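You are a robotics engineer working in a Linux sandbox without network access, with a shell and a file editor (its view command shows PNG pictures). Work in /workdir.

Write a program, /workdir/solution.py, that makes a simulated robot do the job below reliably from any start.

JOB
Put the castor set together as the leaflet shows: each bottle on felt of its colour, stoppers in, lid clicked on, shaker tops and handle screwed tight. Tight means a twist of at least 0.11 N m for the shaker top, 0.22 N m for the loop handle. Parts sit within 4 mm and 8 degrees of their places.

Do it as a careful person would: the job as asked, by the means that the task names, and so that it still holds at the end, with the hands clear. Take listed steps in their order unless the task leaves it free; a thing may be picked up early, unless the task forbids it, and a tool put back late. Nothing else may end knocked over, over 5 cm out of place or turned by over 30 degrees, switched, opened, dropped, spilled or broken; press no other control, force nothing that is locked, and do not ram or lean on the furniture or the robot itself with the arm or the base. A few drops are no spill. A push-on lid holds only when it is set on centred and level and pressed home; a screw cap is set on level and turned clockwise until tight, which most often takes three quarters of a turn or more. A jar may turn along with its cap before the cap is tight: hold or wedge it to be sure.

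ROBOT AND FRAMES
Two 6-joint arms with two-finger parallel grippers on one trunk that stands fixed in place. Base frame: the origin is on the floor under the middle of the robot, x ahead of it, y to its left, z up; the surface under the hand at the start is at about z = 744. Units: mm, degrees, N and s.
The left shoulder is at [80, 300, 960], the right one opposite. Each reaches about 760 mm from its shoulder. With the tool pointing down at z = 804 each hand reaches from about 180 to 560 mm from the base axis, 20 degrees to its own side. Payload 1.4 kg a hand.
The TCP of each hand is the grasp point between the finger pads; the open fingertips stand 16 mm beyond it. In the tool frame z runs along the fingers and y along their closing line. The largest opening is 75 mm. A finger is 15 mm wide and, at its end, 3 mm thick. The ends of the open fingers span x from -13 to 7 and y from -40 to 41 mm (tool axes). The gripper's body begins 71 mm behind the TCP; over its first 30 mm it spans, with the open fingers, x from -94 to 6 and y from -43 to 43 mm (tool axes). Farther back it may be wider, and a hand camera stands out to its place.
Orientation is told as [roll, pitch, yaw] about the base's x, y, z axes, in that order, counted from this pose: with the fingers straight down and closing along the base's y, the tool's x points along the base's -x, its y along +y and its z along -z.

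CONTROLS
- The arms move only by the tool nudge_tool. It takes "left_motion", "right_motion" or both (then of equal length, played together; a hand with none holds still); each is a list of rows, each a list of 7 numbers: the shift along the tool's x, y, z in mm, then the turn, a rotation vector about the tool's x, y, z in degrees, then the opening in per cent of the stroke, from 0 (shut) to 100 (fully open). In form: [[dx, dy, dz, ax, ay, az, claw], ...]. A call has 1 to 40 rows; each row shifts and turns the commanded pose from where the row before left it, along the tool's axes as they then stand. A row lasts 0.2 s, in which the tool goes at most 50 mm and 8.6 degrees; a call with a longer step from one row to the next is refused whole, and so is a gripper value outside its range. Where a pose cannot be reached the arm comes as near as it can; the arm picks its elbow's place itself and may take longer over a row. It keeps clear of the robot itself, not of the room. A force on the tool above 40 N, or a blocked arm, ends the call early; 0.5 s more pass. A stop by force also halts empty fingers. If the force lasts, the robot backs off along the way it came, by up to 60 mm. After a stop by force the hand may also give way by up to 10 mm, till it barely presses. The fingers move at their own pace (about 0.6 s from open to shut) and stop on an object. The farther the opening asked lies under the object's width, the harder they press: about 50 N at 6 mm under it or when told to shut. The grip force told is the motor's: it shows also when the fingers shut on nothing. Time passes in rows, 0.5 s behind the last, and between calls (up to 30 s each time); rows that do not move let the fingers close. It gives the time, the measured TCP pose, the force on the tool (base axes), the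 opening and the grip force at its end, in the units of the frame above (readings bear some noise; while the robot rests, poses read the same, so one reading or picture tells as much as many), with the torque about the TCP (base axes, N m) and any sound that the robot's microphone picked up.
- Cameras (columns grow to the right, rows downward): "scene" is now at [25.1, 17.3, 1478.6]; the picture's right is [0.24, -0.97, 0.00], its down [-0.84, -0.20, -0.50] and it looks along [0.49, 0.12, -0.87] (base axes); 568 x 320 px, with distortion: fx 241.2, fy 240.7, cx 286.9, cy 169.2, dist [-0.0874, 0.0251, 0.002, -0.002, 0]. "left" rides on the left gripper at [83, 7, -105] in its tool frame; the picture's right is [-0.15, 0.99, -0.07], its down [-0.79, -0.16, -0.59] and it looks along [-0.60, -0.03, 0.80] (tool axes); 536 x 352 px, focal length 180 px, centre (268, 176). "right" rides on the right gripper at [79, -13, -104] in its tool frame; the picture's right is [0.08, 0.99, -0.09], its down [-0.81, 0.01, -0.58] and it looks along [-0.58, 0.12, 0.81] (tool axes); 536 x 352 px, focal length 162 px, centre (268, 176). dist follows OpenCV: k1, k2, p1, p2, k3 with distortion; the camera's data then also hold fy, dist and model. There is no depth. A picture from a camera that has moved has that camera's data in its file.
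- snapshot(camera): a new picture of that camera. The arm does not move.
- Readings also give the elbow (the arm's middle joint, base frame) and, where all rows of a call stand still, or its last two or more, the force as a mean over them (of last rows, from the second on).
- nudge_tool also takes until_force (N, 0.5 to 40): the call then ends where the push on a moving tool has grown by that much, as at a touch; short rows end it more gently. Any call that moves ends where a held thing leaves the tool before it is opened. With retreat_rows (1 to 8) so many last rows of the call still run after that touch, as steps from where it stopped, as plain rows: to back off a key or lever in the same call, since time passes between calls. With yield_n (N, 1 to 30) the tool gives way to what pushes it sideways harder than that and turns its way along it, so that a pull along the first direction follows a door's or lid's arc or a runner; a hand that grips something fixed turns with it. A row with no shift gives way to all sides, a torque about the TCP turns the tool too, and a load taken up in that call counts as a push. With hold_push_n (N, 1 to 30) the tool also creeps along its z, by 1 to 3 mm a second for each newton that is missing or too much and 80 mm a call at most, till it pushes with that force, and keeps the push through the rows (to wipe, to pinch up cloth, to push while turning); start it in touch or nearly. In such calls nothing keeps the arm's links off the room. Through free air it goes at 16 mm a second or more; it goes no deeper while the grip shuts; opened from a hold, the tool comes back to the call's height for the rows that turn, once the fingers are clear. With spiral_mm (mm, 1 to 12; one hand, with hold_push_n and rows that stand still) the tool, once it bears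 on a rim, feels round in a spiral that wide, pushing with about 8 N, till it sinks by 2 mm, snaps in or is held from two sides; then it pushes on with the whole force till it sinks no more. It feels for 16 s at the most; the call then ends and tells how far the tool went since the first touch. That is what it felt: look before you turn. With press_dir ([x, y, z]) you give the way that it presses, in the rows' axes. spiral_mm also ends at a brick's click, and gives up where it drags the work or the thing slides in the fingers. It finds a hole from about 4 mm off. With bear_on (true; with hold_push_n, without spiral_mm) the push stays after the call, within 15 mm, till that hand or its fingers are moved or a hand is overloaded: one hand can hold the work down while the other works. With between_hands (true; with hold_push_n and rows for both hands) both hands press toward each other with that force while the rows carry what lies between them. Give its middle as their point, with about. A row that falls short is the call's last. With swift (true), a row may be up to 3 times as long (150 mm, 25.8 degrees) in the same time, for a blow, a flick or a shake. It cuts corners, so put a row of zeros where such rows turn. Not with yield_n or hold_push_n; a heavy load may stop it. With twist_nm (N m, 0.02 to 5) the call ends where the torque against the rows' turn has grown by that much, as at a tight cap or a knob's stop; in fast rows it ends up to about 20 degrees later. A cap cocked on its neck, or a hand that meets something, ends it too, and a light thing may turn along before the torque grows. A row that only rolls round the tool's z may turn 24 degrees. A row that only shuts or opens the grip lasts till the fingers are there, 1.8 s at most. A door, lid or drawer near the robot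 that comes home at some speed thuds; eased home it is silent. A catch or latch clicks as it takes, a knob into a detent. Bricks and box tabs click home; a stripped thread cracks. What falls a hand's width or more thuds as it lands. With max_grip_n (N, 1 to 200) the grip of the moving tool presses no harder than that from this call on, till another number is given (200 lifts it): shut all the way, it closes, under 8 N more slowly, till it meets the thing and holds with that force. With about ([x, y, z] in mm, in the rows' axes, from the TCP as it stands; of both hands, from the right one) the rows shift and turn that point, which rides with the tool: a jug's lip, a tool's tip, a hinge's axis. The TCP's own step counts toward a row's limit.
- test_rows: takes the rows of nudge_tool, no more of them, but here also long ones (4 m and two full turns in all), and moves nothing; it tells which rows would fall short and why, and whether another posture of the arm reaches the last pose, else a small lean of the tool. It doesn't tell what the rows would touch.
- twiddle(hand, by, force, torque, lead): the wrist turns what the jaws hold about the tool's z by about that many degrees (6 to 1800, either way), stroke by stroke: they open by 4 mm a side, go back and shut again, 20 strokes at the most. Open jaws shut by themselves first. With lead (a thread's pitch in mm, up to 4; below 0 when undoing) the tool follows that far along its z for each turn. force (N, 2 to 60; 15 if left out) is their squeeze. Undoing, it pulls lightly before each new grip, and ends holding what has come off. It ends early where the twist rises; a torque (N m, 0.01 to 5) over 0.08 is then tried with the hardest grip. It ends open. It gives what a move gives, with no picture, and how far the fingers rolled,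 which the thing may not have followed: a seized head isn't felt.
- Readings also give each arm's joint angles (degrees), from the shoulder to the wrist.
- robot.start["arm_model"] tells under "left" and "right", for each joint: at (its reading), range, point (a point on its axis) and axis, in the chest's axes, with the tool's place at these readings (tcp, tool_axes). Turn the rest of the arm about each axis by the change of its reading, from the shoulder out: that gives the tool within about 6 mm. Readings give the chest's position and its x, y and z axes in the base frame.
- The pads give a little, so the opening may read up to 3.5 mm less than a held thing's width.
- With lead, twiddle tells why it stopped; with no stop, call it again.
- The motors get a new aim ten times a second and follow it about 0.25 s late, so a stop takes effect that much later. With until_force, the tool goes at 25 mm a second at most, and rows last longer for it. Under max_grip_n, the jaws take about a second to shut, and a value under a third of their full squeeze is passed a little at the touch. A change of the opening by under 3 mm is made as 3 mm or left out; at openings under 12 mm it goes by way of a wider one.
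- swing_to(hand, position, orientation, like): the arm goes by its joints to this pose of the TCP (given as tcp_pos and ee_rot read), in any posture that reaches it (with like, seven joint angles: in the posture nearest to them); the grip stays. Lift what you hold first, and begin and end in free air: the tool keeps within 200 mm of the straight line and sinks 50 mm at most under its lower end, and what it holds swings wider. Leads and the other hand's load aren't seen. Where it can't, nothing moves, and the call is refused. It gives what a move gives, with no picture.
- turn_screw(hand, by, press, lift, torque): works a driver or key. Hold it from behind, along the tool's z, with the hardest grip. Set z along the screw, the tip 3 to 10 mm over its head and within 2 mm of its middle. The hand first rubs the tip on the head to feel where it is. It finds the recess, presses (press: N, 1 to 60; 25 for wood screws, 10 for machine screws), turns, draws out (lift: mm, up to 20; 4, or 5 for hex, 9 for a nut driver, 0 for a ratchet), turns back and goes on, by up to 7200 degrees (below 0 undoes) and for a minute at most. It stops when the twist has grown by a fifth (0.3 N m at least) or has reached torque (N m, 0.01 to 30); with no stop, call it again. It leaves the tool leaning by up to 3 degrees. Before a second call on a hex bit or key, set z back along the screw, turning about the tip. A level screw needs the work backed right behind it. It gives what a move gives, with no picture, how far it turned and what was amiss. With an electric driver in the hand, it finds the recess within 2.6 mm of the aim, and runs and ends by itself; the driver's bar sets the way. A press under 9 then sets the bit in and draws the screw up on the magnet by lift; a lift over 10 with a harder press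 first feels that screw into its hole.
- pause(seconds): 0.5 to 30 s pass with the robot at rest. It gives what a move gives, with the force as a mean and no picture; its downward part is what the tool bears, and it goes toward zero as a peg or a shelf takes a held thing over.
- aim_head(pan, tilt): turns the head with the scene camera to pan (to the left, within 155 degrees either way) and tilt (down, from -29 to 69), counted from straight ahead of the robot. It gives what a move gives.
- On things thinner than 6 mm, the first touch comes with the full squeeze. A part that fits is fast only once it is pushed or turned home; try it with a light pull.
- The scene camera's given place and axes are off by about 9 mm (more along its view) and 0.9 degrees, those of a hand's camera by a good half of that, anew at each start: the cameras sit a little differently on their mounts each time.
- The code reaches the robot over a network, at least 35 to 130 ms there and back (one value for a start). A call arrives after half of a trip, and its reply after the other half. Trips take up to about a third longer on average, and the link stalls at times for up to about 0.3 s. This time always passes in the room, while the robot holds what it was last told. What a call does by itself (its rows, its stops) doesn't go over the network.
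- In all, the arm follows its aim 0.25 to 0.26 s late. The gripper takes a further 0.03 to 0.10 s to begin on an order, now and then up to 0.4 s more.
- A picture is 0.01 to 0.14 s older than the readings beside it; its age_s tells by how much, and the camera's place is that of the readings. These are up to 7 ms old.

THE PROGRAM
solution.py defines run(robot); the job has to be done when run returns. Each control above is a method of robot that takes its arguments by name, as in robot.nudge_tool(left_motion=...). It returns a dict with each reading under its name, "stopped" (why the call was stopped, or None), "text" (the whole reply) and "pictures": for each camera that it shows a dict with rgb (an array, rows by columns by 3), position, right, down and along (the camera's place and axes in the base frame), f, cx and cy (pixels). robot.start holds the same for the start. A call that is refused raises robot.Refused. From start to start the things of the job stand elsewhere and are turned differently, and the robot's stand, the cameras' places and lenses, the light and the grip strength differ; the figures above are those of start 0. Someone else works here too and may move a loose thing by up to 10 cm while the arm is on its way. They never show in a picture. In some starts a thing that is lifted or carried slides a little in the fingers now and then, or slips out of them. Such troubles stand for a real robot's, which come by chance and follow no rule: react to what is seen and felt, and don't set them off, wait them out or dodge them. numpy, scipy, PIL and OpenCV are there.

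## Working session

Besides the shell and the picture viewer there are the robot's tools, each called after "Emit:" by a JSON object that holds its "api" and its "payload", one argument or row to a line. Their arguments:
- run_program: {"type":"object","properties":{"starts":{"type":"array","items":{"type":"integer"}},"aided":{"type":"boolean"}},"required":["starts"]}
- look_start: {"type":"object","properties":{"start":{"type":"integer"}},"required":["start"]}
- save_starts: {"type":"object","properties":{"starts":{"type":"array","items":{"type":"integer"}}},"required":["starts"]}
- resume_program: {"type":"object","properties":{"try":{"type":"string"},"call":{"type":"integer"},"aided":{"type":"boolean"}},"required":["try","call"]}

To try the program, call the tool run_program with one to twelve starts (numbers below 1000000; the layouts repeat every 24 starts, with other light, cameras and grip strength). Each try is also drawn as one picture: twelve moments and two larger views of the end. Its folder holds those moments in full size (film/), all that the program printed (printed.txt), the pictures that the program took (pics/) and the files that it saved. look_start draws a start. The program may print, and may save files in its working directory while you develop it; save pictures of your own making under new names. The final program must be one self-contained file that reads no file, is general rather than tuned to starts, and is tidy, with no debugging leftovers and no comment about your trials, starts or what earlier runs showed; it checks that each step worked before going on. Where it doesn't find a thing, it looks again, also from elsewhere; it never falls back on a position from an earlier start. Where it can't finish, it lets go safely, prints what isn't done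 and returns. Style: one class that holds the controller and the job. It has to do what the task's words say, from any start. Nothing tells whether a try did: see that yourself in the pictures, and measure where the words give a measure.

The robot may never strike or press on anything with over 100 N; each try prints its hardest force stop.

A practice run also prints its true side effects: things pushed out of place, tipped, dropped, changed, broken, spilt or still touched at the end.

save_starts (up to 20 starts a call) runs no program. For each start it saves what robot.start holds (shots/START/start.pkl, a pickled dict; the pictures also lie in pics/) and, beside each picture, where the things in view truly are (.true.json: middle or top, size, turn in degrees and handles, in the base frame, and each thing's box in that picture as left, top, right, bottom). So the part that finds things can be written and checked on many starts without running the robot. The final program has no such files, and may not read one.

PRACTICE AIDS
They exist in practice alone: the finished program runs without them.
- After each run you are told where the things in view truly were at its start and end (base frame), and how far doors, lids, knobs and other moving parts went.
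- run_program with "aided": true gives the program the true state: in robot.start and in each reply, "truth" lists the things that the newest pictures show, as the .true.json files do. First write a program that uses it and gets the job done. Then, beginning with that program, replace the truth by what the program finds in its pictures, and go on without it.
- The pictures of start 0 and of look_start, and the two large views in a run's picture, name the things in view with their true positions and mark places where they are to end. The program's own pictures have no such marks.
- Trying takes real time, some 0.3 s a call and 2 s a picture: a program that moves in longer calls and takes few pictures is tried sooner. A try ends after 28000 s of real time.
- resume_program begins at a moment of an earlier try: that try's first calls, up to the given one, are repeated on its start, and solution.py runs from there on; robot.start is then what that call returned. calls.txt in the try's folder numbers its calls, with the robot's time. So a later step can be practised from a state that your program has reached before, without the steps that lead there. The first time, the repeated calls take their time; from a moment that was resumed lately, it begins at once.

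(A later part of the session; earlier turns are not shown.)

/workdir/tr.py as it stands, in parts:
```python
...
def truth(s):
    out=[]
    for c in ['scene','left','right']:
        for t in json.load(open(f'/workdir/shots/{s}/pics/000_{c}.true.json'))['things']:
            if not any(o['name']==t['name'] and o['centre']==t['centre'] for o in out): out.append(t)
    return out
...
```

```bash
cd /workdir && cat src/e_fit.py src/f_find.py src/g_parts.py
```

```text
# ---------------------------------------------------------------- fitting outlines to pictures

def sample(image, pixels):
    """Bilinear look-up; zero outside the image."""
    flat = np.ascontiguousarray(pixels, np.float32).reshape(-1, 2)
    grid = np.resize(flat, (-(-len(flat) // 1024), 1024, 2))
    values = cv2.remap(image, grid, None, cv2.INTER_LINEAR).reshape((-1,) + image.shape[2:])
    return values[:len(flat)].reshape(pixels.shape[:-1] + image.shape[2:])


def edge_field(view, blur):
    """Edge direction as a doubled angle, scaled by the edge's strength against its surroundings."""
    if blur not in view.edges:
        rgb = cv2.GaussianBlur(np.sqrt(view.rgb.astype(np.float32) + 8), (0, 0), blur)
        grey = rgb.mean(2, keepdims=True)
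        mixed = grey + 2.0 * (rgb - grey)
        gx, gy = cv2.Scharr(mixed, -1, 1, 0) / 32, cv2.Scharr(mixed, -1, 0, 1) / 32
        xx, xy, yy = (gx * gx).mean(2), (gx * gy).mean(2), (gy * gy).mean(2)
        strength = np.sqrt(xx + yy) + 1e-6
        around = cv2.GaussianBlur(cv2.dilate(strength, np.ones((5, 5))), (0, 0), 1.5 * blur)
        view.edges[blur] = np.dstack([xx - yy, 2 * xy]) * (view.clear / (strength * (around + 0.12 / blur)))[..., None]
    return view.edges[blur]


def hull_of(view, points):
    """A convex piece as the view sees it, or None where it is not in front of the camera."""
    pixels = project(view, points)
    front = pixels[:, 0] > -1e4
    if front.sum() < 3:
        return None
    points, pixels = points[front], pixels[front]
    order = cv2.convexHull(pixels.astype(np.float32), returnPoints=False).ravel()
    corners = pixels[order]
    sides = np.roll(corners, -1, 0) - corners
    normals = unit(sides[:, ::-1] * [1, -1])
    return Record(points=points[order], corners=corners, sides=length(sides), normals=normals,
                  offsets=(normals * corners).sum(1), depth=length(points.mean(0) - view.pose[:3, 3]))


def hulls_of(view, pieces, pose):
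    return [hull for hull in (hull_of(view, apply(pose, piece)) for piece in pieces) if hull]


def outside(hull, pixels):
    return (pixels @ hull.normals.T - hull.offsets).max(1)


def paint(view, hulls, grow=0):
    mask = np.zeros(view.rgb.shape[:2], np.uint8)
    for hull in hulls:
        cv2.fillConvexPoly(mask, np.round(hull.corners * 8).astype(np.int32), 1, cv2.LINE_8, 3)
    return cv2.dilate(mask, np.ones((2 * grow + 1, 2 * grow + 1))) > 0


def outline(view, shape, pose, covers=()):
    """Visible points of a shape's silhouette and wires, with their normals in the picture."""
    hulls = hulls_of(view, shape.solids, pose)
    points, normals = [np.zeros((0, 3))], [np.zeros((0, 2))]
    for hull in hulls:
        run = np.r_[0, np.cumsum(hull.sides)]
        at = np.arange(0, run[-1] - 0.1, max(1.5, run[-1] / 120))
        side = np.searchsorted(run, at, "right") - 1
        share = ((at - run[side]) / hull.sides[side])[:, None]
        along = hull.points[side] * (1 - share) + np.roll(hull.points, -1, 0)[side] * share
        beyond = project(view, along) + 0.2 * hull.normals[side]
        bare = np.ones(len(along), bool)
        for other in hulls:
            bare &= outside(other, beyond) > 0
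        points.append(along[bare])
        normals.append(hull.normals[side][bare])
    for wire in shape.wires:
        wire = apply(pose, wire)
        pixels = project(view, wire)
        across = unit(np.gradient(pixels.mean(1), axis=0))[:, ::-1] * [1, -1]
        for side in (1, -1)[:wire.shape[1]]:
            along = wire[np.arange(len(wire)), (side * (pixels * across[:, None]).sum(2)).argmax(1)]
            bare = np.ones(len(along), bool)
            for hull in hulls if wire.shape[1] > 1 else ():
                bare &= (outside(hull, project(view, along)) > 0) | (length(along - view.pose[:3, 3]) < hull.depth)
            points.append(along[bare])
            normals.append(across[bare])
    points, normals = np.vstack(points), np.vstack(normals)
    if not len(points):
        return points, normals
    pixels, depth = project(view, points), length(points - view.pose[:3, 3])
    seen = sample(view.clear, pixels) > 0.99
    for hull in covers:
        seen &= (outside(hull, pixels) > 1) | (depth < hull.depth)
    return points[seen], normals[seen]


def agreement(view, points, normals, changes, blur):
    """How well the edges lie along an outline, summed over its points, after each of many changes of pose."""
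    if not len(points):
        return np.zeros(len(changes))
    camera = (inverse(view.pose) @ changes)[:, :3].astype(np.float32)
    local = camera.reshape(-1, 4) @ np.c_[points, np.ones(len(points))].T.astype(np.float32)
    x, y, z = np.swapaxes(local.reshape(len(changes), 3, -1), 0, 1)
    gain = np.float32(view.f) / np.maximum(z, 1)
    field = cv2.remap(edge_field(view, blur), x * gain + float(view.centre[0]), y * gain + float(view.centre[1]),
                      cv2.INTER_LINEAR)
    nx, ny = normals.T.astype(np.float32)
    return field.reshape(len(changes), -1) @ np.c_[nx * nx - ny * ny, 2 * nx * ny].ravel()


def covers_in(view, things):
    return [hull for thing in things for hull in hulls_of(view, thing.shape.pieces, thing.pose)]


def fit_shape(views, shape, pose, reach, others=(), pivot=None, axes=np.eye(3), trust=0.0):
    """Moves a shape until its outline lies on the edges of all views.

    reach holds how far to search: shift along and turn about the axes, and per cent of size.
    trust is what a change by the whole reach costs.  The score is the mean edge agreement.
    """
    reach = np.r_[reach, np.zeros(7 - len(reach))].astype(float)
    pivot = pose[:3, 3] if pivot is None else pivot
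    covers = [covers_in(view, others) for view in views]
    random = np.random.default_rng(0)

    def changes(steps):
        turn = Rotation.from_rotvec(steps[:, 3:6] @ axes.T, degrees=True).as_matrix()
        change = np.tile(np.eye(4), (len(steps), 1, 1))
        change[:, :3, :3] = turn * (1 + steps[:, 6, None, None] / 100)
        change[:, :3, 3] = pivot + steps[:, :3] @ axes.T - change[:, :3, :3] @ pivot
        return change

    def scorer(step, blur, most):
        base = changes(step[None])[0]
        outlines = [outline(view, shape, base @ pose, cover) for view, cover in zip(views, covers)]
        count = sum(len(points) for points, _ in outlines)
        skip = count // most + 1

        def scores(steps):
            change = changes(steps) @ inverse(base)
            return sum(agreement(view, points[::skip], normals[::skip], change, blur)
                       for view, (points, normals) in zip(views, outlines)) * skip / max(count, 30)
        return scores, count

    def cost(steps):
        return trust * ((steps / np.maximum(reach, 1e-9)) ** 2).sum(1)

    crowd = np.vstack([np.zeros(7), random.uniform(-1, 1, (1500, 7)) * reach])
    best = crowd[:1]
    for blur, rounds in ((1.6, (40, 30, 20)), (0.8, (25, 20, 15, 12)), (0.7, (12, 10, 10, 8))):
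        scores, count = scorer(best[0], blur, 600 if blur > 1 else 2000)
        for kept in rounds:
            best = crowd[np.argsort(cost(crowd) - scores(crowd))[:kept]]
            a, b, c = best[random.integers(kept, size=(3, 300))]
            jitter = random.normal(size=(300, 7)) * reach * random.uniform(0, 0.06 * blur ** 2, (300, 1))
            crowd = np.vstack([best, np.clip(a + (b - c) * random.uniform(0, 1, (300, 1)) + jitter, -reach, reach)])
    return Record(pose=changes(best[:1])[0] @ pose, step=best[0], score=scores(best[:1])[0], count=count)


# ---------------------------------------------------------------- finding things

def best_views(views, spot, count=12):
    worth = np.array([sight(view.tool, spot) if view.arm else 1 for view in views]) + 1e-6
    return [views[i] for i in np.argsort(-worth)[:count] if worth[i] > 0.15 * worth.max()]


def overhead(views, z):
    """A view from straight above, merged from the others at one height; it also tells where the table is bare."""
    spots = spread(WORK_AREA, MAP_STEP, z)
    rows = len(np.unique(spots[:, 0]))
    middle = (np.abs(spots[:, :2] - [470, 50]) < [140, 400]).all(1)
    colour, odd, weight = 0, 0.02, 0.02
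    for view in views:
        pixels = project(view, spots)
        trust = sample(view.clear, pixels) * np.minimum(280 / length(spots - view.pose[:3, 3]), 1) ** 3
        if np.count_nonzero(trust) > 1000:
            seen = sample(np.log(view.rgb + np.float32(12)), pixels)
            off = seen - np.median(seen[np.argsort(trust * (1 + 9 * middle))[-min(np.count_nonzero(trust), 25000):]], 0)
            odd += trust * np.minimum(length(2.5 * off - 1.5 * off.mean(1, keepdims=True)) / 0.8, 1)
            colour, weight = colour + trust[:, None] * seen, weight + trust
    rgb = np.clip(np.exp((colour + 0.08) / weight[:, None]) - 12, 0, 255).astype(np.uint8).reshape(rows, -1, 3)
    height = 20000.0
    return Record(rgb=rgb, odd=(odd / weight).astype(np.float32).reshape(rows, -1), arm=None, edges={},
                  clear=np.ones(rgb.shape[:2], np.float32), f=height / MAP_STEP, centre=np.zeros(2),
                  pose=pose_of(spots[0] + UP * height, [[0, 1, 0], [1, 0, 0], [0, 0, -1]]))


def hues(rgb):
    """How much colours look like each of the felts' colours."""
    r, g, b = np.moveaxis(np.log(np.asarray(rgb, np.float32) + 12), -1, 0)
    high, low = np.maximum, np.minimum
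    return {"yellow": low(r, g) - b - abs(r - g - 0.1), "red": r - high(g, b) - 0.1, "blue": b - high(r, g),
            "green": g - high(r, b) + 0.1, "white": 0.4 - np.ptp([r, g, b], axis=0)}


def colour_at(views, points):
    seen = [sample(view.rgb, pixels)[sample(view.clear, pixels) > 0.99]
            for view in best_views(views, points[0]) for pixels in [project(view, points)]]
    return np.median(np.vstack(seen + [np.zeros(3)]), 0)


def scan(views, shape, axes, spots):
    """Edge agreement of a shape that is turned one way, at each of many spots."""
    scores = np.zeros(len(spots))
    tiles = np.floor(spots[:, :2] / (130 if views[0].arm else 300)) @ [1, 100]
    for here in (tiles == tile for tile in np.unique(tiles)):
        middle, count = spots[here].mean(0), 10
        moves = pose_of(spots[here] - middle)
        for view in best_views(views, middle):
            points, normals = outline(view, shape, pose_of(middle, axes))
            skip = len(points) // (50 if view.arm else 140) + 1
            scores[here] += agreement(view, points[::skip], normals[::skip], moves, 1.6)
            count += len(points) / skip
        scores[here] /= count
    return scores


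def peaks(spots, scores, count, apart):
    """Indices of the best spots that lie apart from each other."""
    scores, found = scores.copy(), []
    while len(found) < count and len(scores) and scores.max() > -np.inf:
        found.append(scores.argmax())
        scores[length((spots - spots[found[-1]])[:, :2]) < apart] = -np.inf
    return found


# ---------------------------------------------------------------- how the parts are handled

PAD = vec(-2, 0, 9)                                       # middle of the finger pads' ends, in the tool's frame
TILTS, AZIMUTHS = np.meshgrid(np.arange(-10.0, 61, 10), np.arange(-150.0, 151, 15), indexing="ij")
# The height of the fingertips over the part's foot, and the part's width there.
GRIPS = {"stand": (50, 8), "frame": (14, 24), "bottle": (87, 20), "shaker": (73, 24), "jar": (66, 30),
         "stopper": (23, 22), "top": (3.5, 31), "lid": (3.5, 38)}


def grasp_poses(kind, foot, scale):
    """Tool poses, by tilt and azimuth, that take an upright part."""
    axes, tilt = tool_axes(AZIMUTHS, TILTS), np.radians(TILTS)
    height = GRIPS[kind][0] * scale + 7 * np.cos(tilt) + 8 * np.abs(np.sin(tilt))
    return pose_of(foot + height[..., None] * UP - axes @ PAD, axes)
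```

```bash
cd /workdir && cat src/m_control.py src/n_survey.py src/p_hand.py
```

```text
class CastorJob:
    """Controls both arms and does the job.  A step that cannot go on raises RuntimeError."""

    def __init__(self, robot):
        self.robot = robot
        self.arms = {hand: make_arm(robot.start, hand) for hand in HANDS}
        self.reading = robot.start
        self.sounds = ""
        self.random = np.random.default_rng(1)
        self.table, self.scale = 744.0, 1.0
        self.things, self.views = {}, []
        self.back = vec(-1, 0, 0, -500)
        self.scenery = skin_of([box((100, 145), (-450, 450), (860, 905))] + [
            lathe([(55, -20), (55, 90)], arm.points[0])[0] for arm in self.arms.values()], 12)

    # ------------------------------------------------------------ moving the arms

    def note(self, reading):
        self.reading = reading
        self.sounds += reading["text"]
        for arm in self.arms.values():
            arm.motors, arm.opening = read_motors(arm, reading), reading[arm.hand + "_grip_width"]

    def drive(self, arm, aims, still=0, **options):
        """Gives the motors one aim per row.  Returns False if the robot cut the motion short."""
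        rows = []
        for arm.aim in aims:
            start, end = arm.command, chain(arm, arm.aim)[0]
            whole = inverse(start) @ end
            count = int(max(length(whole[:3, 3]) / 49, length(turn_of(whole[:3, :3])) / 8.5)) + 1
            for pose in blend(start, end, np.arange(1, count + 1) / count):
                step, arm.command = inverse(arm.command) @ pose, pose
                rows.append([*step[:3, 3], *turn_of(step[:3, :3])])
        rows = [[*map(float, row), float(100 * arm.claw / FULL_OPENING)] for row in rows + [[0] * 6] * still]
        for first in range(0, len(rows), 40):
            self.note(self.robot.nudge_tool(**{arm.hand + "_motion": rows[first:first + 40]}, **options))
            if self.reading["stopped"] or any(word in self.reading["text"] for word in ("out of reach", "would meet")):
                self.take_command(arm)
                return False
        return True

    def take_command(self, arm):
        """Makes the commanded pose known again after the robot has changed it."""
        arm.aim, arm.command = arm.motors.copy(), read_pose(self.reading, arm.hand)
        self.note(self.robot.swing_to(hand=arm.hand, position=self.reading[arm.hand + "_tcp_pos"],
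                                      orientation=self.reading[arm.hand + "_ee_rot"]))

    def follow(self, arm, path, still=2, force=0.0, free=True):
        """Moves through link angles, one set per row, with each motor leading by its friction."""
        aims, reached, run = [], joints_now(arm), np.zeros(6)
        for q in path:
            moves = np.abs(q - reached) > np.where(arm.way * (q - reached) > 0, 0.03, 0.15)
            way = np.where(moves, np.sign(q - reached), arm.way)
            run = run * (way == arm.way) + moves * np.abs(q - reached)
            arm.way, reached = way, np.where(moves, q, reached)
            lead = way * friction(arm, q) * np.where(run > 0, 1, HOLDING_LEAD)
            aims.append(aim_for(arm, q, lead + (push_lag(arm, q, -UP * force, PAD) if force else 0)))
        doubt = min(np.abs(path[-1] - joints_now(arm)).max() / 20, 1)
        arm.lag_doubt += doubt * np.diag(np.r_[np.full(6, 0.04), 0.04, 0.1, 0.1, 0.1, 0.05, 0.05, 0] ** 2)
        done = self.drive(arm, aims, still)
        if done and free and still:
            learn_lags(arm, run > RUN_UP)
        return done

    def glide(self, arm, goal, speed=8.0, **options):
        """Moves the tool along a straight line, at about that many mm per row."""
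        now = tool_now(arm)
        far = max(length(goal[:3, 3] - now[:3, 3]), 3 * length(turn_of(goal[:3, :3] @ now[:3, :3].T)))
        path = solve_joints(arm, blend(now, goal, eased(far / speed)), -3)
        if np.isnan(path).any():
            raise RuntimeError("a pose is out of reach")
        return self.follow(arm, path, **options)

    def settle(self, arm, goal, local=PAD, within=1.0, tries=7, fresh=False):
        """Brings a point of the tool to within so many mm sideways of where the goal has it.

        A sticking joint makes no small steps, so the joints that are off back away and come again.
        """
        q = solve_joints(arm, goal, -3)
        if np.isnan(q[0]):
            raise RuntimeError("a pose is out of reach")
        jac = tool_jacobian(arm, q, local)
        step, allowed = run_up(jac), vec(within, within, within + 0.7, 1.2, 1.2, 1.2)
        for attempt in range(tries):
            now = joints_now(arm)
            off = sum(group * (length(jac @ ((q - now) * group) / allowed) > 1 or fresh and not attempt)
                      for group in (PITCH_JOINTS, ~PITCH_JOINTS)) > 0
            if not off.any():
                break
            arm.way = np.where(off, np.sign(step), arm.way)
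            lead = arm.way * friction(arm, q)
            aims = [aim_for(arm, np.where(off, q - step * back, now), lead * np.where(off, side, HOLDING_LEAD))
                    for back, side in ((1, -1), (1, -1), (1, 1), (0, 1))]
            if self.drive(arm, aims, 2):
                learn_lags(arm, off)
        return jac @ (q - joints_now(arm))

    def bear(self, arm, force=0.0, still=1):
        """Presses down with a force without moving; with none, the arm rests on its friction."""
        q = joints_now(arm)
        aim = aim_for(arm, q, push_lag(arm, q, -UP * force, PAD) + self.holding_lead(arm) * ~PITCH_JOINTS)
        self.drive(arm, np.linspace(arm.aim, aim, 2 + int(force / 8))[1:], still)

    def holding_lead(self, arm):
        return HOLDING_LEAD * arm.way * friction(arm, arm.motors)

    def dip(self, arm, depth, push=1.0):
        """Lowers the tool by the shoulder alone, which keeps it on its line.  Returns False at a touch."""
        level = tool_now(arm)[2, 3] - depth
        for extra in (0.1, 0.5 * push, push):
            q, lead = joints_now(arm), self.holding_lead(arm)
            q[1] -= (tool_now(arm)[2, 3] - level) / tool_jacobian(arm, q)[2, 1]
            arm.way[1], lead[1] = 1, friction(arm, q)[1] + extra
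            self.drive(arm, [aim_for(arm, q, lead)], 1)
            if tool_now(arm)[2, 3] < level + 1:
                return True
        return False

    def set_claw(self, arm, opening, **options):
        arm.claw = float(np.clip(opening, 0, FULL_OPENING))
        self.drive(arm, [], 2, **options)

    # ------------------------------------------------------------ keeping clear

    def obstacles(self, arm, without=()):
        other = self.arms[OTHER[arm.hand]]
        centres, radii = arm_balls(other, joints_now(other)[None], other.opening)
        shell = unit(box(*[(-1, -0.3, 0.3, 1)] * 3))
        clouds = [apply(thing.pose, thing.shape.skin) for thing in self.things.values()
                  if thing.pose is not None and all(thing is not x for x in (arm.held, *without))]
        return cKDTree(np.vstack(clouds + [self.scenery, *(centres[0, :, None] + radii[:, None, None] * shell)[radii > 9]]))

    def clearance(self, arm, path, obstacles, opening, cargo=None):
        """Room around the arm at each set of link angles; -1000 where these are out of reach."""
        room = np.full(path.shape[:-1], -1000.0)
        valid = ~np.isnan(path[..., 0])
        if valid.any():
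            centres, radii = arm_balls(arm, path[valid], opening, cargo)
            gaps = np.minimum(obstacles.query(centres, 1, 0.05, distance_upper_bound=70)[0],
                              centres[..., 2] - self.table + TABLE_LEEWAY)
            room[valid] = (gaps - radii).min(1)
        return room

    def find_route(self, arm, goal):
        """Corner points, as link angles, of the shortest free way to the goal."""
        ends = np.array([joints_now(arm), goal])
        obstacles, cargo = self.obstacles(arm), cargo_of(arm.held, arm.grip)
        nodes = list(ends)
        for q, pose in zip(ends, tool_at(arm, ends)):
            inwards = -bearing(q[0] * arm.axes[0, 2])
            nodes += list(solve_joints(arm, shifted(pose, [UP * up + inwards * back for up, back in DETOURS])))
            nodes.append(np.r_[q[0], PARKED[1:]])
        nodes = np.array([q for q in nodes if not np.isnan(q[0])])
        tips = tool_at(arm, ends)[:, :3, 3]
        room = self.clearance(arm, ends, obstacles, arm.claw, cargo)
        cost = length((nodes[:, None] - nodes) * SWING) + 3
        checked = set()
        while True:
            before, route = dijkstra(cost, indices=0, return_predecessors=True)[1], [1]
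            if before[1] < 0:
                raise RuntimeError("no free way for the %s arm" % arm.hand)
            while route[0]:
                route.insert(0, before[route[0]])
            for leg in set(zip(route, route[1:])) - checked:
                path = np.linspace(*nodes[list(leg)], int(cost[leg] / 1.7) + 2)
                gone = length(tool_at(arm, path)[:, None, :3, 3] - tips)
                needed = np.minimum(28, (np.minimum(room, 14) - 2 + 0.3 * np.maximum(gone - 25, 0)).min(1))
                checked.add(leg)
                if (self.clearance(arm, path, obstacles, arm.claw, cargo) < needed).any():
                    cost[leg] = cost[leg[::-1]] = np.inf
                    break
            else:
                return nodes[route]

    def travel(self, arm, goal, still=3):
        """Takes the arm to link angles or a tool pose, around whatever is in the way."""
        corners = self.find_route(arm, goal if goal.ndim == 1 else solve_joints(arm, goal, 0))
        path = [a + (b - a) * eased(length((b - a) * SWING) / 5)[:, None] for a, b in zip(corners, corners[1:])]
        if not self.follow(arm, np.vstack(path), still):
            raise RuntimeError("the %s arm was stopped on its way" % arm.hand)

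    def park(self, arm):
        if np.abs(joints_now(arm) - PARKED).max() > 5:
            self.travel(arm, PARKED, 0)

    def look(self, arm=None):
        camera = arm.hand if arm else "scene"
        return make_view(self.robot.snapshot(camera=camera)["pictures"][camera], arm)

    # ------------------------------------------------------------ looking around

    def tour(self, arm, count, spots, forward, tilts):
        """Takes pictures of the spots from varied poses above everything that stands on the table."""
        draw = self.random.uniform
        tips = draw(*np.transpose([forward, (-70, 460), (915, 1000)]), (400, 3)) * [1, SIDE[arm.hand], 1]
        poses = np.array([pose_of(tip, tool_axes(heading(tip - arm.points[0]) + draw(-75, 75), draw(*tilts), draw(-25, 25)))
                          for tip in tips])
        stops = solve_joints(arm, poses, 6)
        free = (self.clearance(arm, stops, self.obstacles(arm), arm.claw) > 40) & (tips @ self.back[:3] > self.back[3])
        seen, chosen = sum(sight(view.tool, spots) for view in self.views), []
        for rivals in np.array_split(np.nonzero(free)[0][:3 * count], count):
            if len(rivals):
                best = max(rivals, key=lambda i: np.sum(sight(poses[i], spots) / (0.5 + seen) ** 2))
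                seen = seen + sight(poses[best], spots)
                chosen.append(stops[best])
        while chosen:
            self.travel(arm, chosen.pop(length((np.array(chosen) - arm.motors) * SWING).argmin()))
            self.views.append(self.look(arm))
        self.park(arm)

    def survey(self):
        """Calibrates the arms, first from close by and then from as far out as the leaflet allows."""
        arms, spots = list(self.arms.values()), spread(WORK_AREA, 40, self.table)
        for arm in arms:
            self.park(arm)
        for arm in arms:
            self.tour(arm, 16, spots, (290, 460), (-20, 30))
        self.find_leaflet(calibrate(arms, self.views, True)[0])
        for arm in arms:
            self.tour(arm, 8, spots, (470, 680), (0, 45))
        points, self.n = calibrate(arms, self.views, False)
        return points

    def find_leaflet(self, points):
        """Adds the leaflet to the scenery; its line marks the back of the table."""
        x, y, z = points.T
        normal, face = fit_plane(points[(x > 450) & (x < 1100) & (abs(y) < 650) & (abs(z - self.table - 170) < 120)], 4)
        across = unit(np.cross(UP, normal))
        slope = np.cross(normal, across)
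        ends = np.percentile(face @ across, [1, 99])
        foot = face.mean(0) + across * (ends.mean() - face.mean(0) @ across)
        foot -= slope * (foot[2] - self.table) / slope[2]
        half = max(np.ptp(ends) / 2 + 20, LEAFLET[0] - np.ptp(ends) / 2)
        self.leaflet = foot + box((-half, half), (-10, LEAFLET[1]), (-4, 0)) @ np.array([across, slope, normal])
        self.scenery = np.vstack([self.scenery, skin_of([self.leaflet], 5)])
        front = unit(normal * [1, 1, 0])
        self.back = np.r_[front, front @ foot + 30]

    def level_table(self, points):
        """Turns the frame of reference until the table is level in it; returns the points in the new frame."""
        x, y, z = points.T
        normal, top = fit_plane(points[(x > 150) & (x < 900) & (abs(y) < 650) & (abs(z - self.table) < 30)], 1.2)
        change = turned(np.eye(4), turn_between(normal, UP), top.mean(0))
        for arm in self.arms.values():
            base = change @ arm_base(arm)
            arm.cal[BASE_TURN], arm.cal[BASE_SHIFT] = turn_of(base[:3, :3]), apply(base, arm.points[0]) - arm.points[0]
        for view in self.views:
            place_view(view)
        self.table = top[:, 2].mean()
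        print("table", self.table, turn_between(normal, UP), len(top))
        return apply(change, points)

    # ------------------------------------------------------------ taking and setting down

    def rate_poses(self, arm, poses, opening, rise, without=()):
        """The cost of coming down on each of the tool poses; infinite where that is not possible."""
        paths = solve_joints(arm, np.array([shifted(poses, UP * h) for h in (0, rise / 2, rise)]), 5)
        paths[:, np.isnan(paths).any((0, -1))] = np.nan
        room = self.clearance(arm, paths, self.obstacles(arm, without), opening).min(0)
        spare = np.minimum(paths - arm.cal[:6] - arm.limits[:, 0], arm.limits[:, 1] - paths + arm.cal[:6]).min((0, -1))
        cost = 40 / np.clip(room, 1, 16) + 10 / np.minimum(spare, 20) + np.abs(paths[0, ..., 5]) / 120
        return np.where(room > 2, cost, np.inf)

    def plan_carry(self, thing, foot, rise):
        """The best arm and tool poses to take a part and bring it to a place, or None."""
        opening = GRIPS[thing.kind][1] * self.scale
        takes, puts = (grasp_poses(thing.kind, at, self.scale) for at in (thing.pose[:3, 3], foot))
        plans = []
        for arm in self.arms.values():
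            take = self.rate_poses(arm, takes, opening + 16, 45, [thing])
            put = self.rate_poses(arm, puts, opening + 10, rise, [thing])
            for i, tilt in enumerate(TILTS[:, 0]):
                plans.append(Record(arm=arm, take=takes[i, take[i].argmin()], put=puts[i, put[i].argmin()],
                                    cost=take[i].min() + put[i].min() + ((tilt - 8) / 25) ** 2))
        plan = min(plans, key=lambda p: p.cost)
        return plan if plan.cost < np.inf else None

    def others(self, thing):
        return [x for x in self.things.values() if x is not thing and x.pose is not None
                and length(x.pose[:3, 3] - thing.pose[:3, 3]) < 160]

    def carried(self, arm):
        arm.held.pose = tool_now(arm) @ arm.grip
        return arm.held.pose
```

```bash
cd /workdir && cat dev/lib.py dev/harness.py dev/devhead.py dev/fake.py dev/util.py tr.py
```

```text
from util import *
import time,os
_src=''.join(open(f).read() for f in sorted(glob.glob('/workdir/src/[a-y]_*.py')));open('/tmp/all.py','w').write(_src);exec(compile(_src,'/tmp/all.py','exec'))
np.set_printoptions(suppress=True,linewidth=200,precision=2)
def plane(v,o,ex,ey,xr,yr,px,grid=10,gam=.8):
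    X,Y=np.meshgrid(np.arange(xr[0],xr[1],1/px),np.arange(yr[1],yr[0],-1/px))
    uv=project(v,o+X[...,None]*ex+Y[...,None]*ey).astype(np.float32)
    im=(255*(cv2.remap(v.rgb,uv,None,cv2.INTER_CUBIC)/255)**gam).astype(np.uint8)
    if grid:
      for x in np.arange(-300,300,grid):
        for y in np.arange(-300,300,grid): cv2.circle(im,(int(round((x-xr[0])*px)),int(round((yr[1]-y)*px))),1,(0,255,255) if x%50 and y%50 else (255,0,255),-1)
    return im
def side(v,o,s,xr,yr,px,grid=10):
    d=unit((o-v.pose[:3,3])*[1,1,0]);return plane(v,o,np.cross(d,UP)*s,UP*s,xr,yr,px,grid)
def overlay(v,items,size=300,pad=12,others=()):
    P=[project(v,outline(v,sh,po,[h for t in others for h in hulls_of(v,t.shape.pieces,t.pose)])[0]) for sh,po in items]
    A=np.vstack(P)
    if len(A)==0: return np.zeros((size,size,3),np.uint8)
    c=(A.max(0)+A.min(0))/2;k=size/(np.ptp(A,axis=0).max()+2*pad)
    sg=-1 if v.arm else 1
    im=cv2.warpAffine(v.rgb,np.c_[np.eye(2)*k*sg,size/2-sg*k*c],(size,size),flags=cv2.INTER_CUBIC);im=(255*(im/255)**.8).astype(np.uint8)
    for p,col in zip(P,[(0,255,255),(255,0,255),(255,255,0),(0,255,0)]*5):
        u=np.clip(np.round((p-c)*k*sg+size/2).astype(int),0,size-2);im[u[:,1],u[:,0]]=col;im[u[:,1],u[:,0]+1]=col
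    return im
sys.path.insert(0,'/workdir');from tr import truth
NAMES={'castor stand':'stand','bottle frame':'frame','red vinegar bottle':'red','yellow oil bottle':'yellow','green pepper shaker':'green','white salt shaker':'white','blue mustard jar':'blue','glass stopper':'stopper','shaker top':'top','mustard lid':'lid','loop handle':'handle','stopper holder':'holder'}
KIND=dict(red='bottle',yellow='bottle',green='shaker',white='shaker',blue='jar')
def job(path,name='cal'):
    n,d=pickle.load(open(glob.glob(f'/workdir/runs/{path}/{name}.pkl')[-1],'rb'));s=CastorJob.__new__(CastorJob);s.__dict__=d;return s
SV=(1,3,10,15,2,5,7,14,20,22,23)
def sv(k):
    s=CastorJob.__new__(CastorJob);s.__dict__=pickle.load(open(f'/workdir/dev/sv/{k}.pkl','rb'));return s
def merged(V,pose,ex,ey,o,xr,yr,px,n=5,grid=10):
    o=apply(pose,o);return np.mean([plane(v,o,pose[:3,:3]@ex,pose[:3,:3]@ey,xr,yr,px,grid) for v in best_views(V,o,n)],0).astype(np.uint8)


import pickle,time,os,glob,traceback,sys
np.set_printoptions(suppress=True,linewidth=200,precision=1)
NAMES={'castor stand':'stand','bottle frame':'frame','red vinegar bottle':'red','yellow oil bottle':'yellow','green pepper shaker':'green','white salt shaker':'white','blue mustard jar':'blue','glass stopper':'stopper','shaker top':'top','mustard lid':'lid','loop handle':'handle','stopper holder':'holder'}
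class Tap:
    def __init__(s,robot,n=0): s.r=robot;s.n=n;s.start=robot.start;s.Refused=robot.Refused;s.truth=[];s.keep(robot.start)
    def keep(s,r):
        t=r.get('truth')
        if t: s.truth=t['things'] if isinstance(t,dict) else t
    def __getattr__(s,k):
        def f(**kw):
            s.n+=1;r=getattr(s.r,k)(**kw);s.keep(r)
            extra=[l for l in r['text'].split('\n') if l and not l.startswith(('time_s','left_','right_','chest','head'))]
            if k=='nudge_tool' and (r['stopped'] or len(extra)>1 or any(w in r['text'] for w in('reach','sound','heard','click','thud'))): print('   !!',s.n,r['stopped'],' | '.join(extra)[:400])
            return r
        return f
def save(job,name):
    r,job.robot=job.robot,None;rd=job.reading;job.reading={k:v for k,v in rd.items() if k!='pictures'}
    for v in job.views: v.edges={}
    pickle.dump((r.n,job.__dict__),open(name+'.pkl','wb'));job.robot=r;print('CHECKPOINT',name,'call',r.n,'t',rd['time_s'])
def restore(cls,robot,run,name):
    n,d=pickle.load(open(glob.glob(f'/workdir/runs/{run:03d}_*')[0]+f'/{name}.pkl','rb'))
    job=cls.__new__(cls);job.__dict__=d;job.robot=Tap(robot,n)
    for a in job.arms.values():
        if not hasattr(a,'lags'): a.way=np.ones(6);a.lags=np.r_[FRICTION, np.zeros(7)];a.lag_doubt=np.diag(np.r_[np.full(12, 0.2 ** 2), 0])
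    return job
class Dev(CastorJob):
    def look(s,arm=None,tag=''):
        v=super().look(arm);v.tag=tag;v.poses={k:t.pose.copy() for k,t in s.things.items()};v.truth=s.robot.truth;LOG.append(v);return v
    def tr(s,t):
        c=[x for x in s.robot.truth if NAMES.get(x['name'])==t.name.rstrip('2')]
        if not c: return ''
        m=apply(t.pose,[0,0,t.shape.height/2]);x=min(c,key=lambda x:length(m-x['centre']));return f"est-true {m-x['centre']} tilt {x['tilt']} yaw {x['yaw']} {x['foot_top_z']}"
    def pick(s,a,t,P):
        w=GRIPS[t.kind][1]*s.scale;a.claw=w+18;s.park(s.arms[OTHER[a.hand]]);yaw=3*(t.kind in('frame','stand'))
        s.travel(a,shifted(P,UP*45));vs=[s.look(a,'hover '+t.name)]
        c=[x for x in s.robot.truth if NAMES.get(x['name'])==t.name.rstrip('2')];x=min(c,key=lambda x:length(t.pose[:2,3]-x['centre'][:2]));d=np.r_[x['centre'][:2]-t.pose[:2,3],0]
        if length(d)>7: print(' MOVED',d);t.pose=shifted(t.pose,d);P=shifted(P,d);s.travel(a,shifted(P,UP*45));vs=[s.look(a,'hover '+t.name)]
        f=fit_shape(vs,t.shape,t.pose,[8,8,0,0,0,yaw]);t.pose=f.pose;P=shifted(P,f.step[:3]);0 and print(' hover fit',f.step,round(f.score,2),s.tr(t))
        s.glide(a,P);n=s.robot.n;e0=s.settle(a,P,tries=0);e=s.settle(a,P,within=1.5);0 and print(' at',e0,e,s.robot.n-n)
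        vs=[s.look(a,'at '+t.name)];f=fit_shape(vs,t.shape,t.pose,[3,3,0,0,0,yaw]);t.pose=f.pose;print(' at fit',f.step,round(f.score,2))
        s.bear(a,still=0);T0=tool_now(a);s.set_claw(a,0);T=tool_now(a);print(' width',a.opening,w,'moved',T[:3,3]-T0[:3,3])
        assert abs(a.opening-w)<5
        g=inverse(T)@t.pose;c=apply(g,[0,0,GRIPS[t.kind][0]+8]);ax=unit(g[:3,2]);0 and print(' off',c,ax)
        a.grip=shifted(turned(g,turn_between(ax,unit(ax*[1,0,1])),c),[0,-c[1],0]);a.held=t
        expect_weight(a,dict(frame=3,bottle=1.3,shaker=1.2,jar=1.2,stand=7).get(t.kind,.3))
        s.glide(a,shifted(P,UP*40));0 and print(' lift',a.lags,s.reading[a.hand+'_wrist_force'],a.opening);s.carried(a)
        v=s.look(a,'held '+t.name);f=fit_shape([v],t.shape,t.pose,[3,3,0]);0 and print(' held fit',f.step,round(f.score,2),s.tr(t))
    def level(s,a,P,foot,yaw=None):
        G=P@a.grip;P=turned(P,turn_between(unit(G[:3,2]),UP),G[:3,3])
        if yaw is not None: P=turned(P,UP*wrap(yaw-heading((P@a.grip)[:3,0]),72),G[:3,3])
        return shifted(P,foot-G[:3,3])
    def insert(s,a,t,P,base,seat,depth,force,yaw=False,guide=None):
        guide=guide or base
        goal=lambda:s.level(a,P,np.r_[apply(guide.pose,seat)[:2],apply(base.pose,seat)[2]],heading(base.pose[:3,0]) if yaw else None)
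        depth*=s.scale;s.travel(a,shifted(goal(),UP*(depth+25)));s.carried(a);v=s.look(a,'over '+t.name)
        f=fit_shape([v],guide.shape,guide.pose,[4,4,0,0,0,3*(guide.kind in('stand','frame'))],[x for x in s.others(guide) if x.kind!='stand']);guide.pose=f.pose;print(' base fit',f.step,round(f.score,2),s.tr(guide))
        f=fit_shape([v],t.shape,t.pose,[3,3,0]);0 and print(' held fit',f.step,round(f.score,2),s.tr(t))
        G=goal();foot=(G@a.grip)[:3,3];rel=lambda:(s.carried(a)[:3,3]-foot,turn_between(UP,unit(t.pose[:3,2]))[:2])
        for off in [(0,0,0),(1.5,0,0),(-1.5,0,0),(0,1.5,0),(0,-1.5,0)]:
            q=solve_joints(a,shifted(G,UP*depth+off),0);q[1]+=3/tool_jacobian(a,q)[2,1];H=tool_at(a,q)
            s.glide(a,shifted(H,UP*4),5);n=s.robot.n;e=s.settle(a,H,a.grip[:3,3],.6,fresh=True);print(' settled',e,s.robot.n-n);s.carried(a)
            v=s.look(a,'rim '+t.name);f=fit_shape([v],t.shape,t.pose,[3,3,0]);g=fit_shape([v],guide.shape,guide.pose,[3,3,0],[x for x in s.others(guide) if x.kind!='stand']);print('   held',f.step[:2],round(f.score,2),'guide',g.step[:2],round(g.score,2),s.tr(t))
            ok=s.dip(a,rel()[0][2]-depth+3.5);print(' dip',ok,rel(),depth,s.reading[a.hand+'_wrist_force'])
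            if ok: break
            s.look(a,'stuck '+t.name)
        for i in range(7):
            z=rel()[0][2];s.glide(a,shifted(G,UP*max(z-12,-2)),4,free=False,still=0);print(' down',rel(),s.reading[a.hand+'_wrist_force'])
            if z-rel()[0][2]<1 or rel()[0][2]<1: break
        for F in force: s.bear(a,F);print(' press',F,rel(),s.reading[a.hand+'_wrist_force'])
    def release(s,a):
        t=a.held;s.carried(a);expect_weight(a,0);s.bear(a);s.set_claw(a,a.opening+12);a.held=None;s.glide(a,shifted(tool_now(a),UP*40))
        v=s.look(a,'after '+t.name);f=fit_shape([v],t.shape,t.pose,[3,3,0,0,0,3*(t.kind in('frame','stand'))]);t.pose=f.pose;print(' after',f.step,round(f.score,2),s.tr(t))
    def carry(s,name,base,seat,depth,force,yaw=False,guide=None):
        t,base=s.things[name],s.things[base];t0=time.time();p=s.plan_carry(t,apply(base.pose,seat),depth+25)
        print(name,p.arm.hand,'cost %.1f'%p.cost,'tilt',np.degrees(np.arccos(-p.take[2,2])).round(),'az',heading(p.take[:3,1]).round()-90,heading(p.put[:3,1]).round()-90,'plan %.1f'%(time.time()-t0),'call',s.robot.n,s.reading['time_s'])
        s.pick(p.arm,t,p.take);s.insert(p.arm,t,p.put,base,seat,depth,force,yaw,guide and s.things[guide]);return p.arm
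LOG=[]
def run(robot):
    try: main(robot)
    finally:
        for v in LOG: v.edges={}
        pickle.dump(LOG,open('log.pkl','wb'))

from lib import *
class Fake:
    Refused=ValueError
    def __init__(s,k):
        s.start=pickle.load(open(f'/workdir/shots/{k}/start.pkl','rb'));s.a={h:make_arm(s.start,h) for h in HANDS};s.t=0;s.n=0;s.width={h:0 for h in HANDS};s.truth=[]
    def read(s,text=''):
        r=dict(stopped=None,text=text,time_s=s.t,pictures={})
        for h,a in s.a.items():
            T=chain(a,a.motors)[0];q=np.zeros(7);q[JOINTS]=a.motors
            r.update({h+'_tcp_pos':list(T[:3,3]),h+'_ee_rot':list(Rotation.from_matrix(T[:3,:3]@TOOL_DOWN.T).as_euler('xyz',degrees=True)),h+'_joint angles':list(q),h+'_grip_width':max(a.claw,s.width[h]),h+'_wrist_force':[0,0,0],h+'_mean force':[0,0,0],h+'_wrist_torque':[0,0,0],h+'_grip_force':0})
        return r
    def nudge_tool(s,**k):
        s.n+=1;text=''
        for h,a in s.a.items():
            R=np.array(k.get(h+'_motion',[]))
            if not len(R): continue
            assert len(R)<=40 and np.isfinite(R).all() and length(R[:,:3]).max()<=50 and length(R[:,3:6]).max()<=8.6 and 0<=R[:,6].min() and R[:,6].max()<=100
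            C=[]
            for r in R: a.command=a.command@pose_of(r[:3],rotation(r[3:6]));C.append(a.command);s.t+=.2;a.claw=r[6]*.75
            a.limits[2,0]=15
            for q in solve_joints(a,np.array(C),0):
                if np.isnan(q[0]): text='out of reach';print('FAKE out of reach');break
                f=friction(a,q);a.motors=np.clip(a.motors,q-f,q+f)
        s.t+=.6;return s.read(text)
    def swing_to(s,hand,**k): s.n+=1;a=s.a[hand];a.command=chain(a,a.motors)[0];return s.read()
    def pause(s,seconds): s.n+=1;s.t+=seconds;return s.read()
    def snapshot(s,camera): s.n+=1;s.t+=.1;return dict(pictures={camera:s.start['pictures'][camera]},text='',stopped=None)
if __name__=='__main__':
    W=job('020_start10').W;calibrate=lambda *a:(W,np.zeros(48))
    s=CastorJob(Fake(10));import lib;lib.calibrate=calibrate;s.survey();print(len(s.views),s.robot.t)
    sp=spread(WORK_AREA,80,744);print(sum(sight(v.tool,sp) for v in s.views).reshape(8,-1).round(1)[::-1,::-1])
import pickle,cv2,numpy as np,glob,sys
sys.path.insert(0,'/workdir/dev')
def load(n):
    d=sorted(glob.glob(f'/workdir/runs/{n:03d}_*'))[0]
    return pickle.load(open(d+'/log.pkl','rb'))
def mont(ims,cols,out='/workdir/v.png',scale=1,label=True):
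    h=max(i.shape[0] for i in ims);w=max(i.shape[1] for i in ims)
    o=[]
    for k,i in enumerate(ims):
        c=np.zeros((h,w,3),np.uint8);c[:i.shape[0],:i.shape[1]]=i if i.ndim==3 else i[...,None]
        if scale!=1:c=cv2.resize(c,None,fx=scale,fy=scale,interpolation=cv2.INTER_CUBIC if scale>1 else cv2.INTER_AREA)
        if label: cv2.putText(c,str(k if label is True else label[k]),(3,14),0,0.5,(255,255,0),1)
        o.append(c)
    while len(o)%cols:o.append(o[0]*0)
    cv2.imwrite(out,np.vstack([np.hstack(o[r:r+cols]) for r in range(0,len(o),cols)])[...,::-1])
def scat(sets,xr,yr,title='',W=300,H=220,gx=.5,gy=.5):
    im=np.full((H,W,3),255,np.uint8)
    f=lambda x,y:(int((x-xr[0])/(xr[1]-xr[0])*W),int(H-(y-yr[0])/(yr[1]-yr[0])*H))
    for x in np.arange(np.ceil(xr[0]/gx)*gx,xr[1],gx): cv2.line(im,f(x,yr[0]),f(x,yr[1]),(90,)*3 if abs(x)<1e-6 else (215,)*3)
    for y in np.arange(np.ceil(yr[0]/gy)*gy,yr[1],gy): cv2.line(im,f(xr[0],y),f(xr[1],y),(90,)*3 if abs(y)<1e-6 else (215,)*3)
    for (xs,ys),c in zip(sets,[(255,0,0),(0,0,255),(255,150,0),(0,170,0),(0,0,0),(200,0,200)]*9):
        for x,y in zip(xs,ys): cv2.circle(im,f(x,y),2,c,-1)
    cv2.rectangle(im,(0,0),(W-1,H-1),(0,0,0));cv2.putText(im,title,(3,14),0,.45,(0,0,0));return im
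import json,glob,pickle,numpy as np
def truth(s):
    out=[]
    for c in ['scene','left','right']:
        for t in json.load(open(f'/workdir/shots/{s}/pics/000_{c}.true.json'))['things']:
            if not any(o['name']==t['name'] and o['centre']==t['centre'] for o in out): out.append(t)
    return out
if __name__=='__main__':
  names=['castor stand','bottle frame','loop handle','stopper holder','glass stopper']
  for n in names:
    print(n)
    for s in range(28 if n!='loop handle' else 40):
        print(s,' | '.join(f"{list(map(int,t['centre']))} {list(map(int,t['size']))} y{t['yaw']:.0f} t{t['tilt']} {list(map(int,t['foot_top_z']))}" for t in truth(s) if t['name']==n).replace(', ',','))
```

```bash
cd /workdir && cat dev/a27.py dev/a28.py dev/e13.py; python3 -c "
from tr import truth
import json
for t in truth(0): print(t)
" | cut -c1-330
```

```text
from lib import *
ims=[];H=[]
for k in SV:
    s=sv(k);T=truth(k);t0=time.time();V=s.views;top=overhead(V,s.table+18);hu=hues(cv2.GaussianBlur(top.rgb,(0,0),4))
    ring=cv2.circle(np.zeros((61,61),np.uint8),(30,30),27,1,1);sc=np.min([cv2.dilate(hu[c],ring) for c in SEATS if c!='white'],0)+np.mean([cv2.dilate(hu[c],ring) for c in SEATS if c!='white'],0)
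    spots=spread(WORK_AREA,2,s.table);pk=peaks(spots,sc.ravel(),2,80);o=spots[pk[0]];yaws=np.arange(0,360,3.)
    y=yaws[sample(hu['blue'],project(top,o+55*bearing(yaws))).argmax()]-216;vs=best_views(V,o,16)
    f=fit_shape(vs,SHAPES['stand'],pose_of(o,rotation(UP*y)),[10,10,16,0,0,8,10]);f=fit_shape(vs,SHAPES['stand'],f.pose,[3,3,3,1.5,1.5,2,2]);st=T[0];assert 'stand' in st['name']
    print(k,sc.ravel()[pk],f.pose[:3,3]-[*st['centre'][:2],st['foot_top_z'][0]],round(f.score,2),'scale %.3f %.3f'%(length(f.pose[:3,0]),st['size'][0]/180),wrap(heading(f.pose[:3,0])-54-st['yaw']).round(1),f.step[3:5],round(time.time()-t0,1))
    print('   ',[(c[0],max(h,key=h.get)[0],round(float(h[c]),2),round(float(sorted(h.values())[-2]),2)) for c in SEATS for h in [hues(colour_at(V,apply(f.pose,circle(8,21,SEATS[c],8))))]],[(c[0],max(h,key=h.get)[0],round(float(h[c]),2),round(float(sorted(h.values())[-2]),2)) for t in T for c in [NAMES.get(t['name'])] if c in SEATS for h in [hues(colour_at(V,circle(8,-12,t['centre'],8)))]])
    s.stand=f.pose;s.scale=length(f.pose[:3,0]);s.table=f.pose[2,3]
    for v in V: v.edges={}
    pickle.dump(s.__dict__,open(f'sv/{k}.pkl','wb'))
    for t in T:
        if t['name']=='stopper holder' and len(H)<8 and k in(10,23):
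            o=vec(*t['centre'][:2],s.table);e=bearing(t['yaw'])
            for v in best_views(V,o,4): H.append(overlay(v,[(make_shape([(1,0),(1,1)],solids=[box((-100,100),(-30,30),(0,10))]),pose_of(o,rotation(UP*t['yaw'])*s.scale))],380))
mont(H,4)
from lib import *
ims=[]
for k in (10,7,23,15):
    s=sv(k);T=truth(k);V=s.views;top=overhead(V,s.table+9)
    for t in T:
        n=NAMES.get(t['name']);o=vec(*t['centre'][:2],s.table);vs=best_views(V,o,16)
        if n=='holder' and k in(10,23):
            f=max((fit_shape(vs,SHAPES[n],pose_of(o,rotation(UP*(t['yaw']+d))*s.scale),[6,6,3,0,0,3]) for d in (0,180)),key=lambda f:f.score);print(n,f.step,f.score);ims.append(merged(V,f.pose,vec(1,0,0),vec(0,1,0),UP*28,(-105,105),(-35,35),3.5))
        if n=='handle':
            t0=time.time();sp=spread((o[:2]-70,o[:2]+70),3,s.table+5);R=[rotation(UP*y)@rotation([90,0,0])*s.scale for y in range(0,360,6)];S=np.array([scan([top],SHAPES[n],r,sp-r@UP*112) for r in R])
            i,j=np.unravel_index(S.argmax(),S.shape);f=Record(pose=pose_of(sp[j]-R[i]@UP*112,R[i]))
            for reach in ([6,10,6,12,6,35],[3,3,3,4,3,15]): f=fit_shape(vs,SHAPES[n],f.pose,reach,(),apply(f.pose,UP*100),orthonormal(f.pose[:3,:3]))
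            print(n,S.max(),f.score,apply(f.pose,UP*69)-t['centre'],time.time()-t0);ims.append(merged(V,f.pose,UP,vec(1,0,0),UP*0,(-5,143),(-30,30),5,2));ims.append(merged(V,f.pose,UP,vec(1,0,0),UP*0,(-5,143),(-30,30),5,1))
mont(ims,2)
def run(robot):
    s=CastorJob(Tap(robot));t0=time.time()
    s.W=s.survey();s.views.append(s.look());print(np.sort(s.n)[[0,3,24]],round(t0%10000),round(time.time()-t0));save(s,'cal')
{'name': 'castor stand', 'centre': [485.0, 175.0, 788.0], 'size': [194.0, 194.0, 89.0], 'yaw': 105.0, 'tilt': 0, 'foot_top_z': [744.0, 833.0], 'box': [248, 130, 303, 177]}
{'name': 'bottle frame', 'centre': [377.0, -186.0, 759.0], 'size': [162.0, 159.0, 30.0], 'yaw': 10.0, 'tilt': 0, 'foot_top_z': [744.0, 774.0], 'box': [350, 179, 401, 229]}
{'name': 'red vinegar bottle', 'centre': [384.0, 407.0, 800.0], 'size': [41.0, 41.0, 112.0], 'yaw': 62.0, 'tilt': 0, 'foot_top_z': [744.0, 856.0], 'box': [191, 143, 211, 168]}
{'name': 'yellow oil bottle', 'centre': [278.0, 338.0, 800.0], 'size': [41.0, 41.0, 112.0], 'yaw': -9.0, 'tilt': 0, 'foot_top_z': [744.0, 856.0], 'box': [196, 177, 217, 201]}
{'name': 'green pepper shaker', 'centre': [431.0, 451.0, 792.0], 'size': [41.0, 41.0, 97.0], 'yaw': 131.0, 'tilt': 0, 'foot_top_z': [744.0, 841.0], 'box': [189, 132, 204, 150]}
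{'name': 'white salt shaker', 'centre': [252.0, 416.0, 792.0], 'size': [41.0, 41.0, 97.0], 'yaw': 66.0, 'tilt': 0, 'foot_top_z': [744.0, 841.0], 'box': [169, 180, 192, 202]}
{'name': 'blue mustard jar', 'centre': [616.0, 405.0, 788.0], 'size': [41.0, 41.0, 88.0], 'yaw': -3.0, 'tilt': 0, 'foot_top_z': [744.0, 832.0]}
{'name': 'glass stopper', 'centre': [642.0, -122.0, 767.0], 'size': [24.0, 23.0, 47.0], 'yaw': 47.0, 'tilt': 0, 'foot_top_z': [744.0, 791.0], 'box': [361, 126, 369, 136]}
{'name': 'glass stopper', 'centre': [503.0, -217.0, 767.0], 'size': [24.0, 23.0, 47.0], 'yaw': -47.0, 'tilt': 0, 'foot_top_z': [744.0, 791.0], 'box': [385, 163, 394, 173]}
{'name': 'shaker top', 'centre': [411.0, -61.0, 756.0], 'size': [34.0, 34.0, 25.0], 'yaw': 122.0, 'tilt': 0, 'foot_top_z': [744.0, 769.0], 'box': [334, 179, 344, 190]}
{'name': 'shaker top', 'centre': [324.0, -51.0, 756.0], 'size': [34.0, 34.0, 25.0], 'yaw': -51.0, 'tilt': 0, 'foot_top_z': [744.0, 769.0], 'box': [327, 202, 338, 214]}
{'name': 'mustard lid', 'centre': [336.0, 132.0, 761.0], 'size': [41.0, 41.0, 36.0], 'yaw': -24.0, 'tilt': 0, 'foot_top_z': [744.0, 779.0], 'box': [270, 186, 283, 199]}
{'name': 'loop handle', 'centre': [619.0, -1.0, 755.0], 'size': [57.0, 26.0, 149.0], 'yaw': -53.0, 'tilt': 92, 'foot_top_z': [739.0, 770.0], 'box': [318, 115, 344, 148]}
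{'name': 'stopper holder', 'centre': [605.0, -198.0, 759.0], 'size': [215.0, 65.0, 30.0], 'yaw': -52.0, 'tilt': 0, 'foot_top_z': [744.0, 774.0], 'box': [354, 130, 412, 165]}
```

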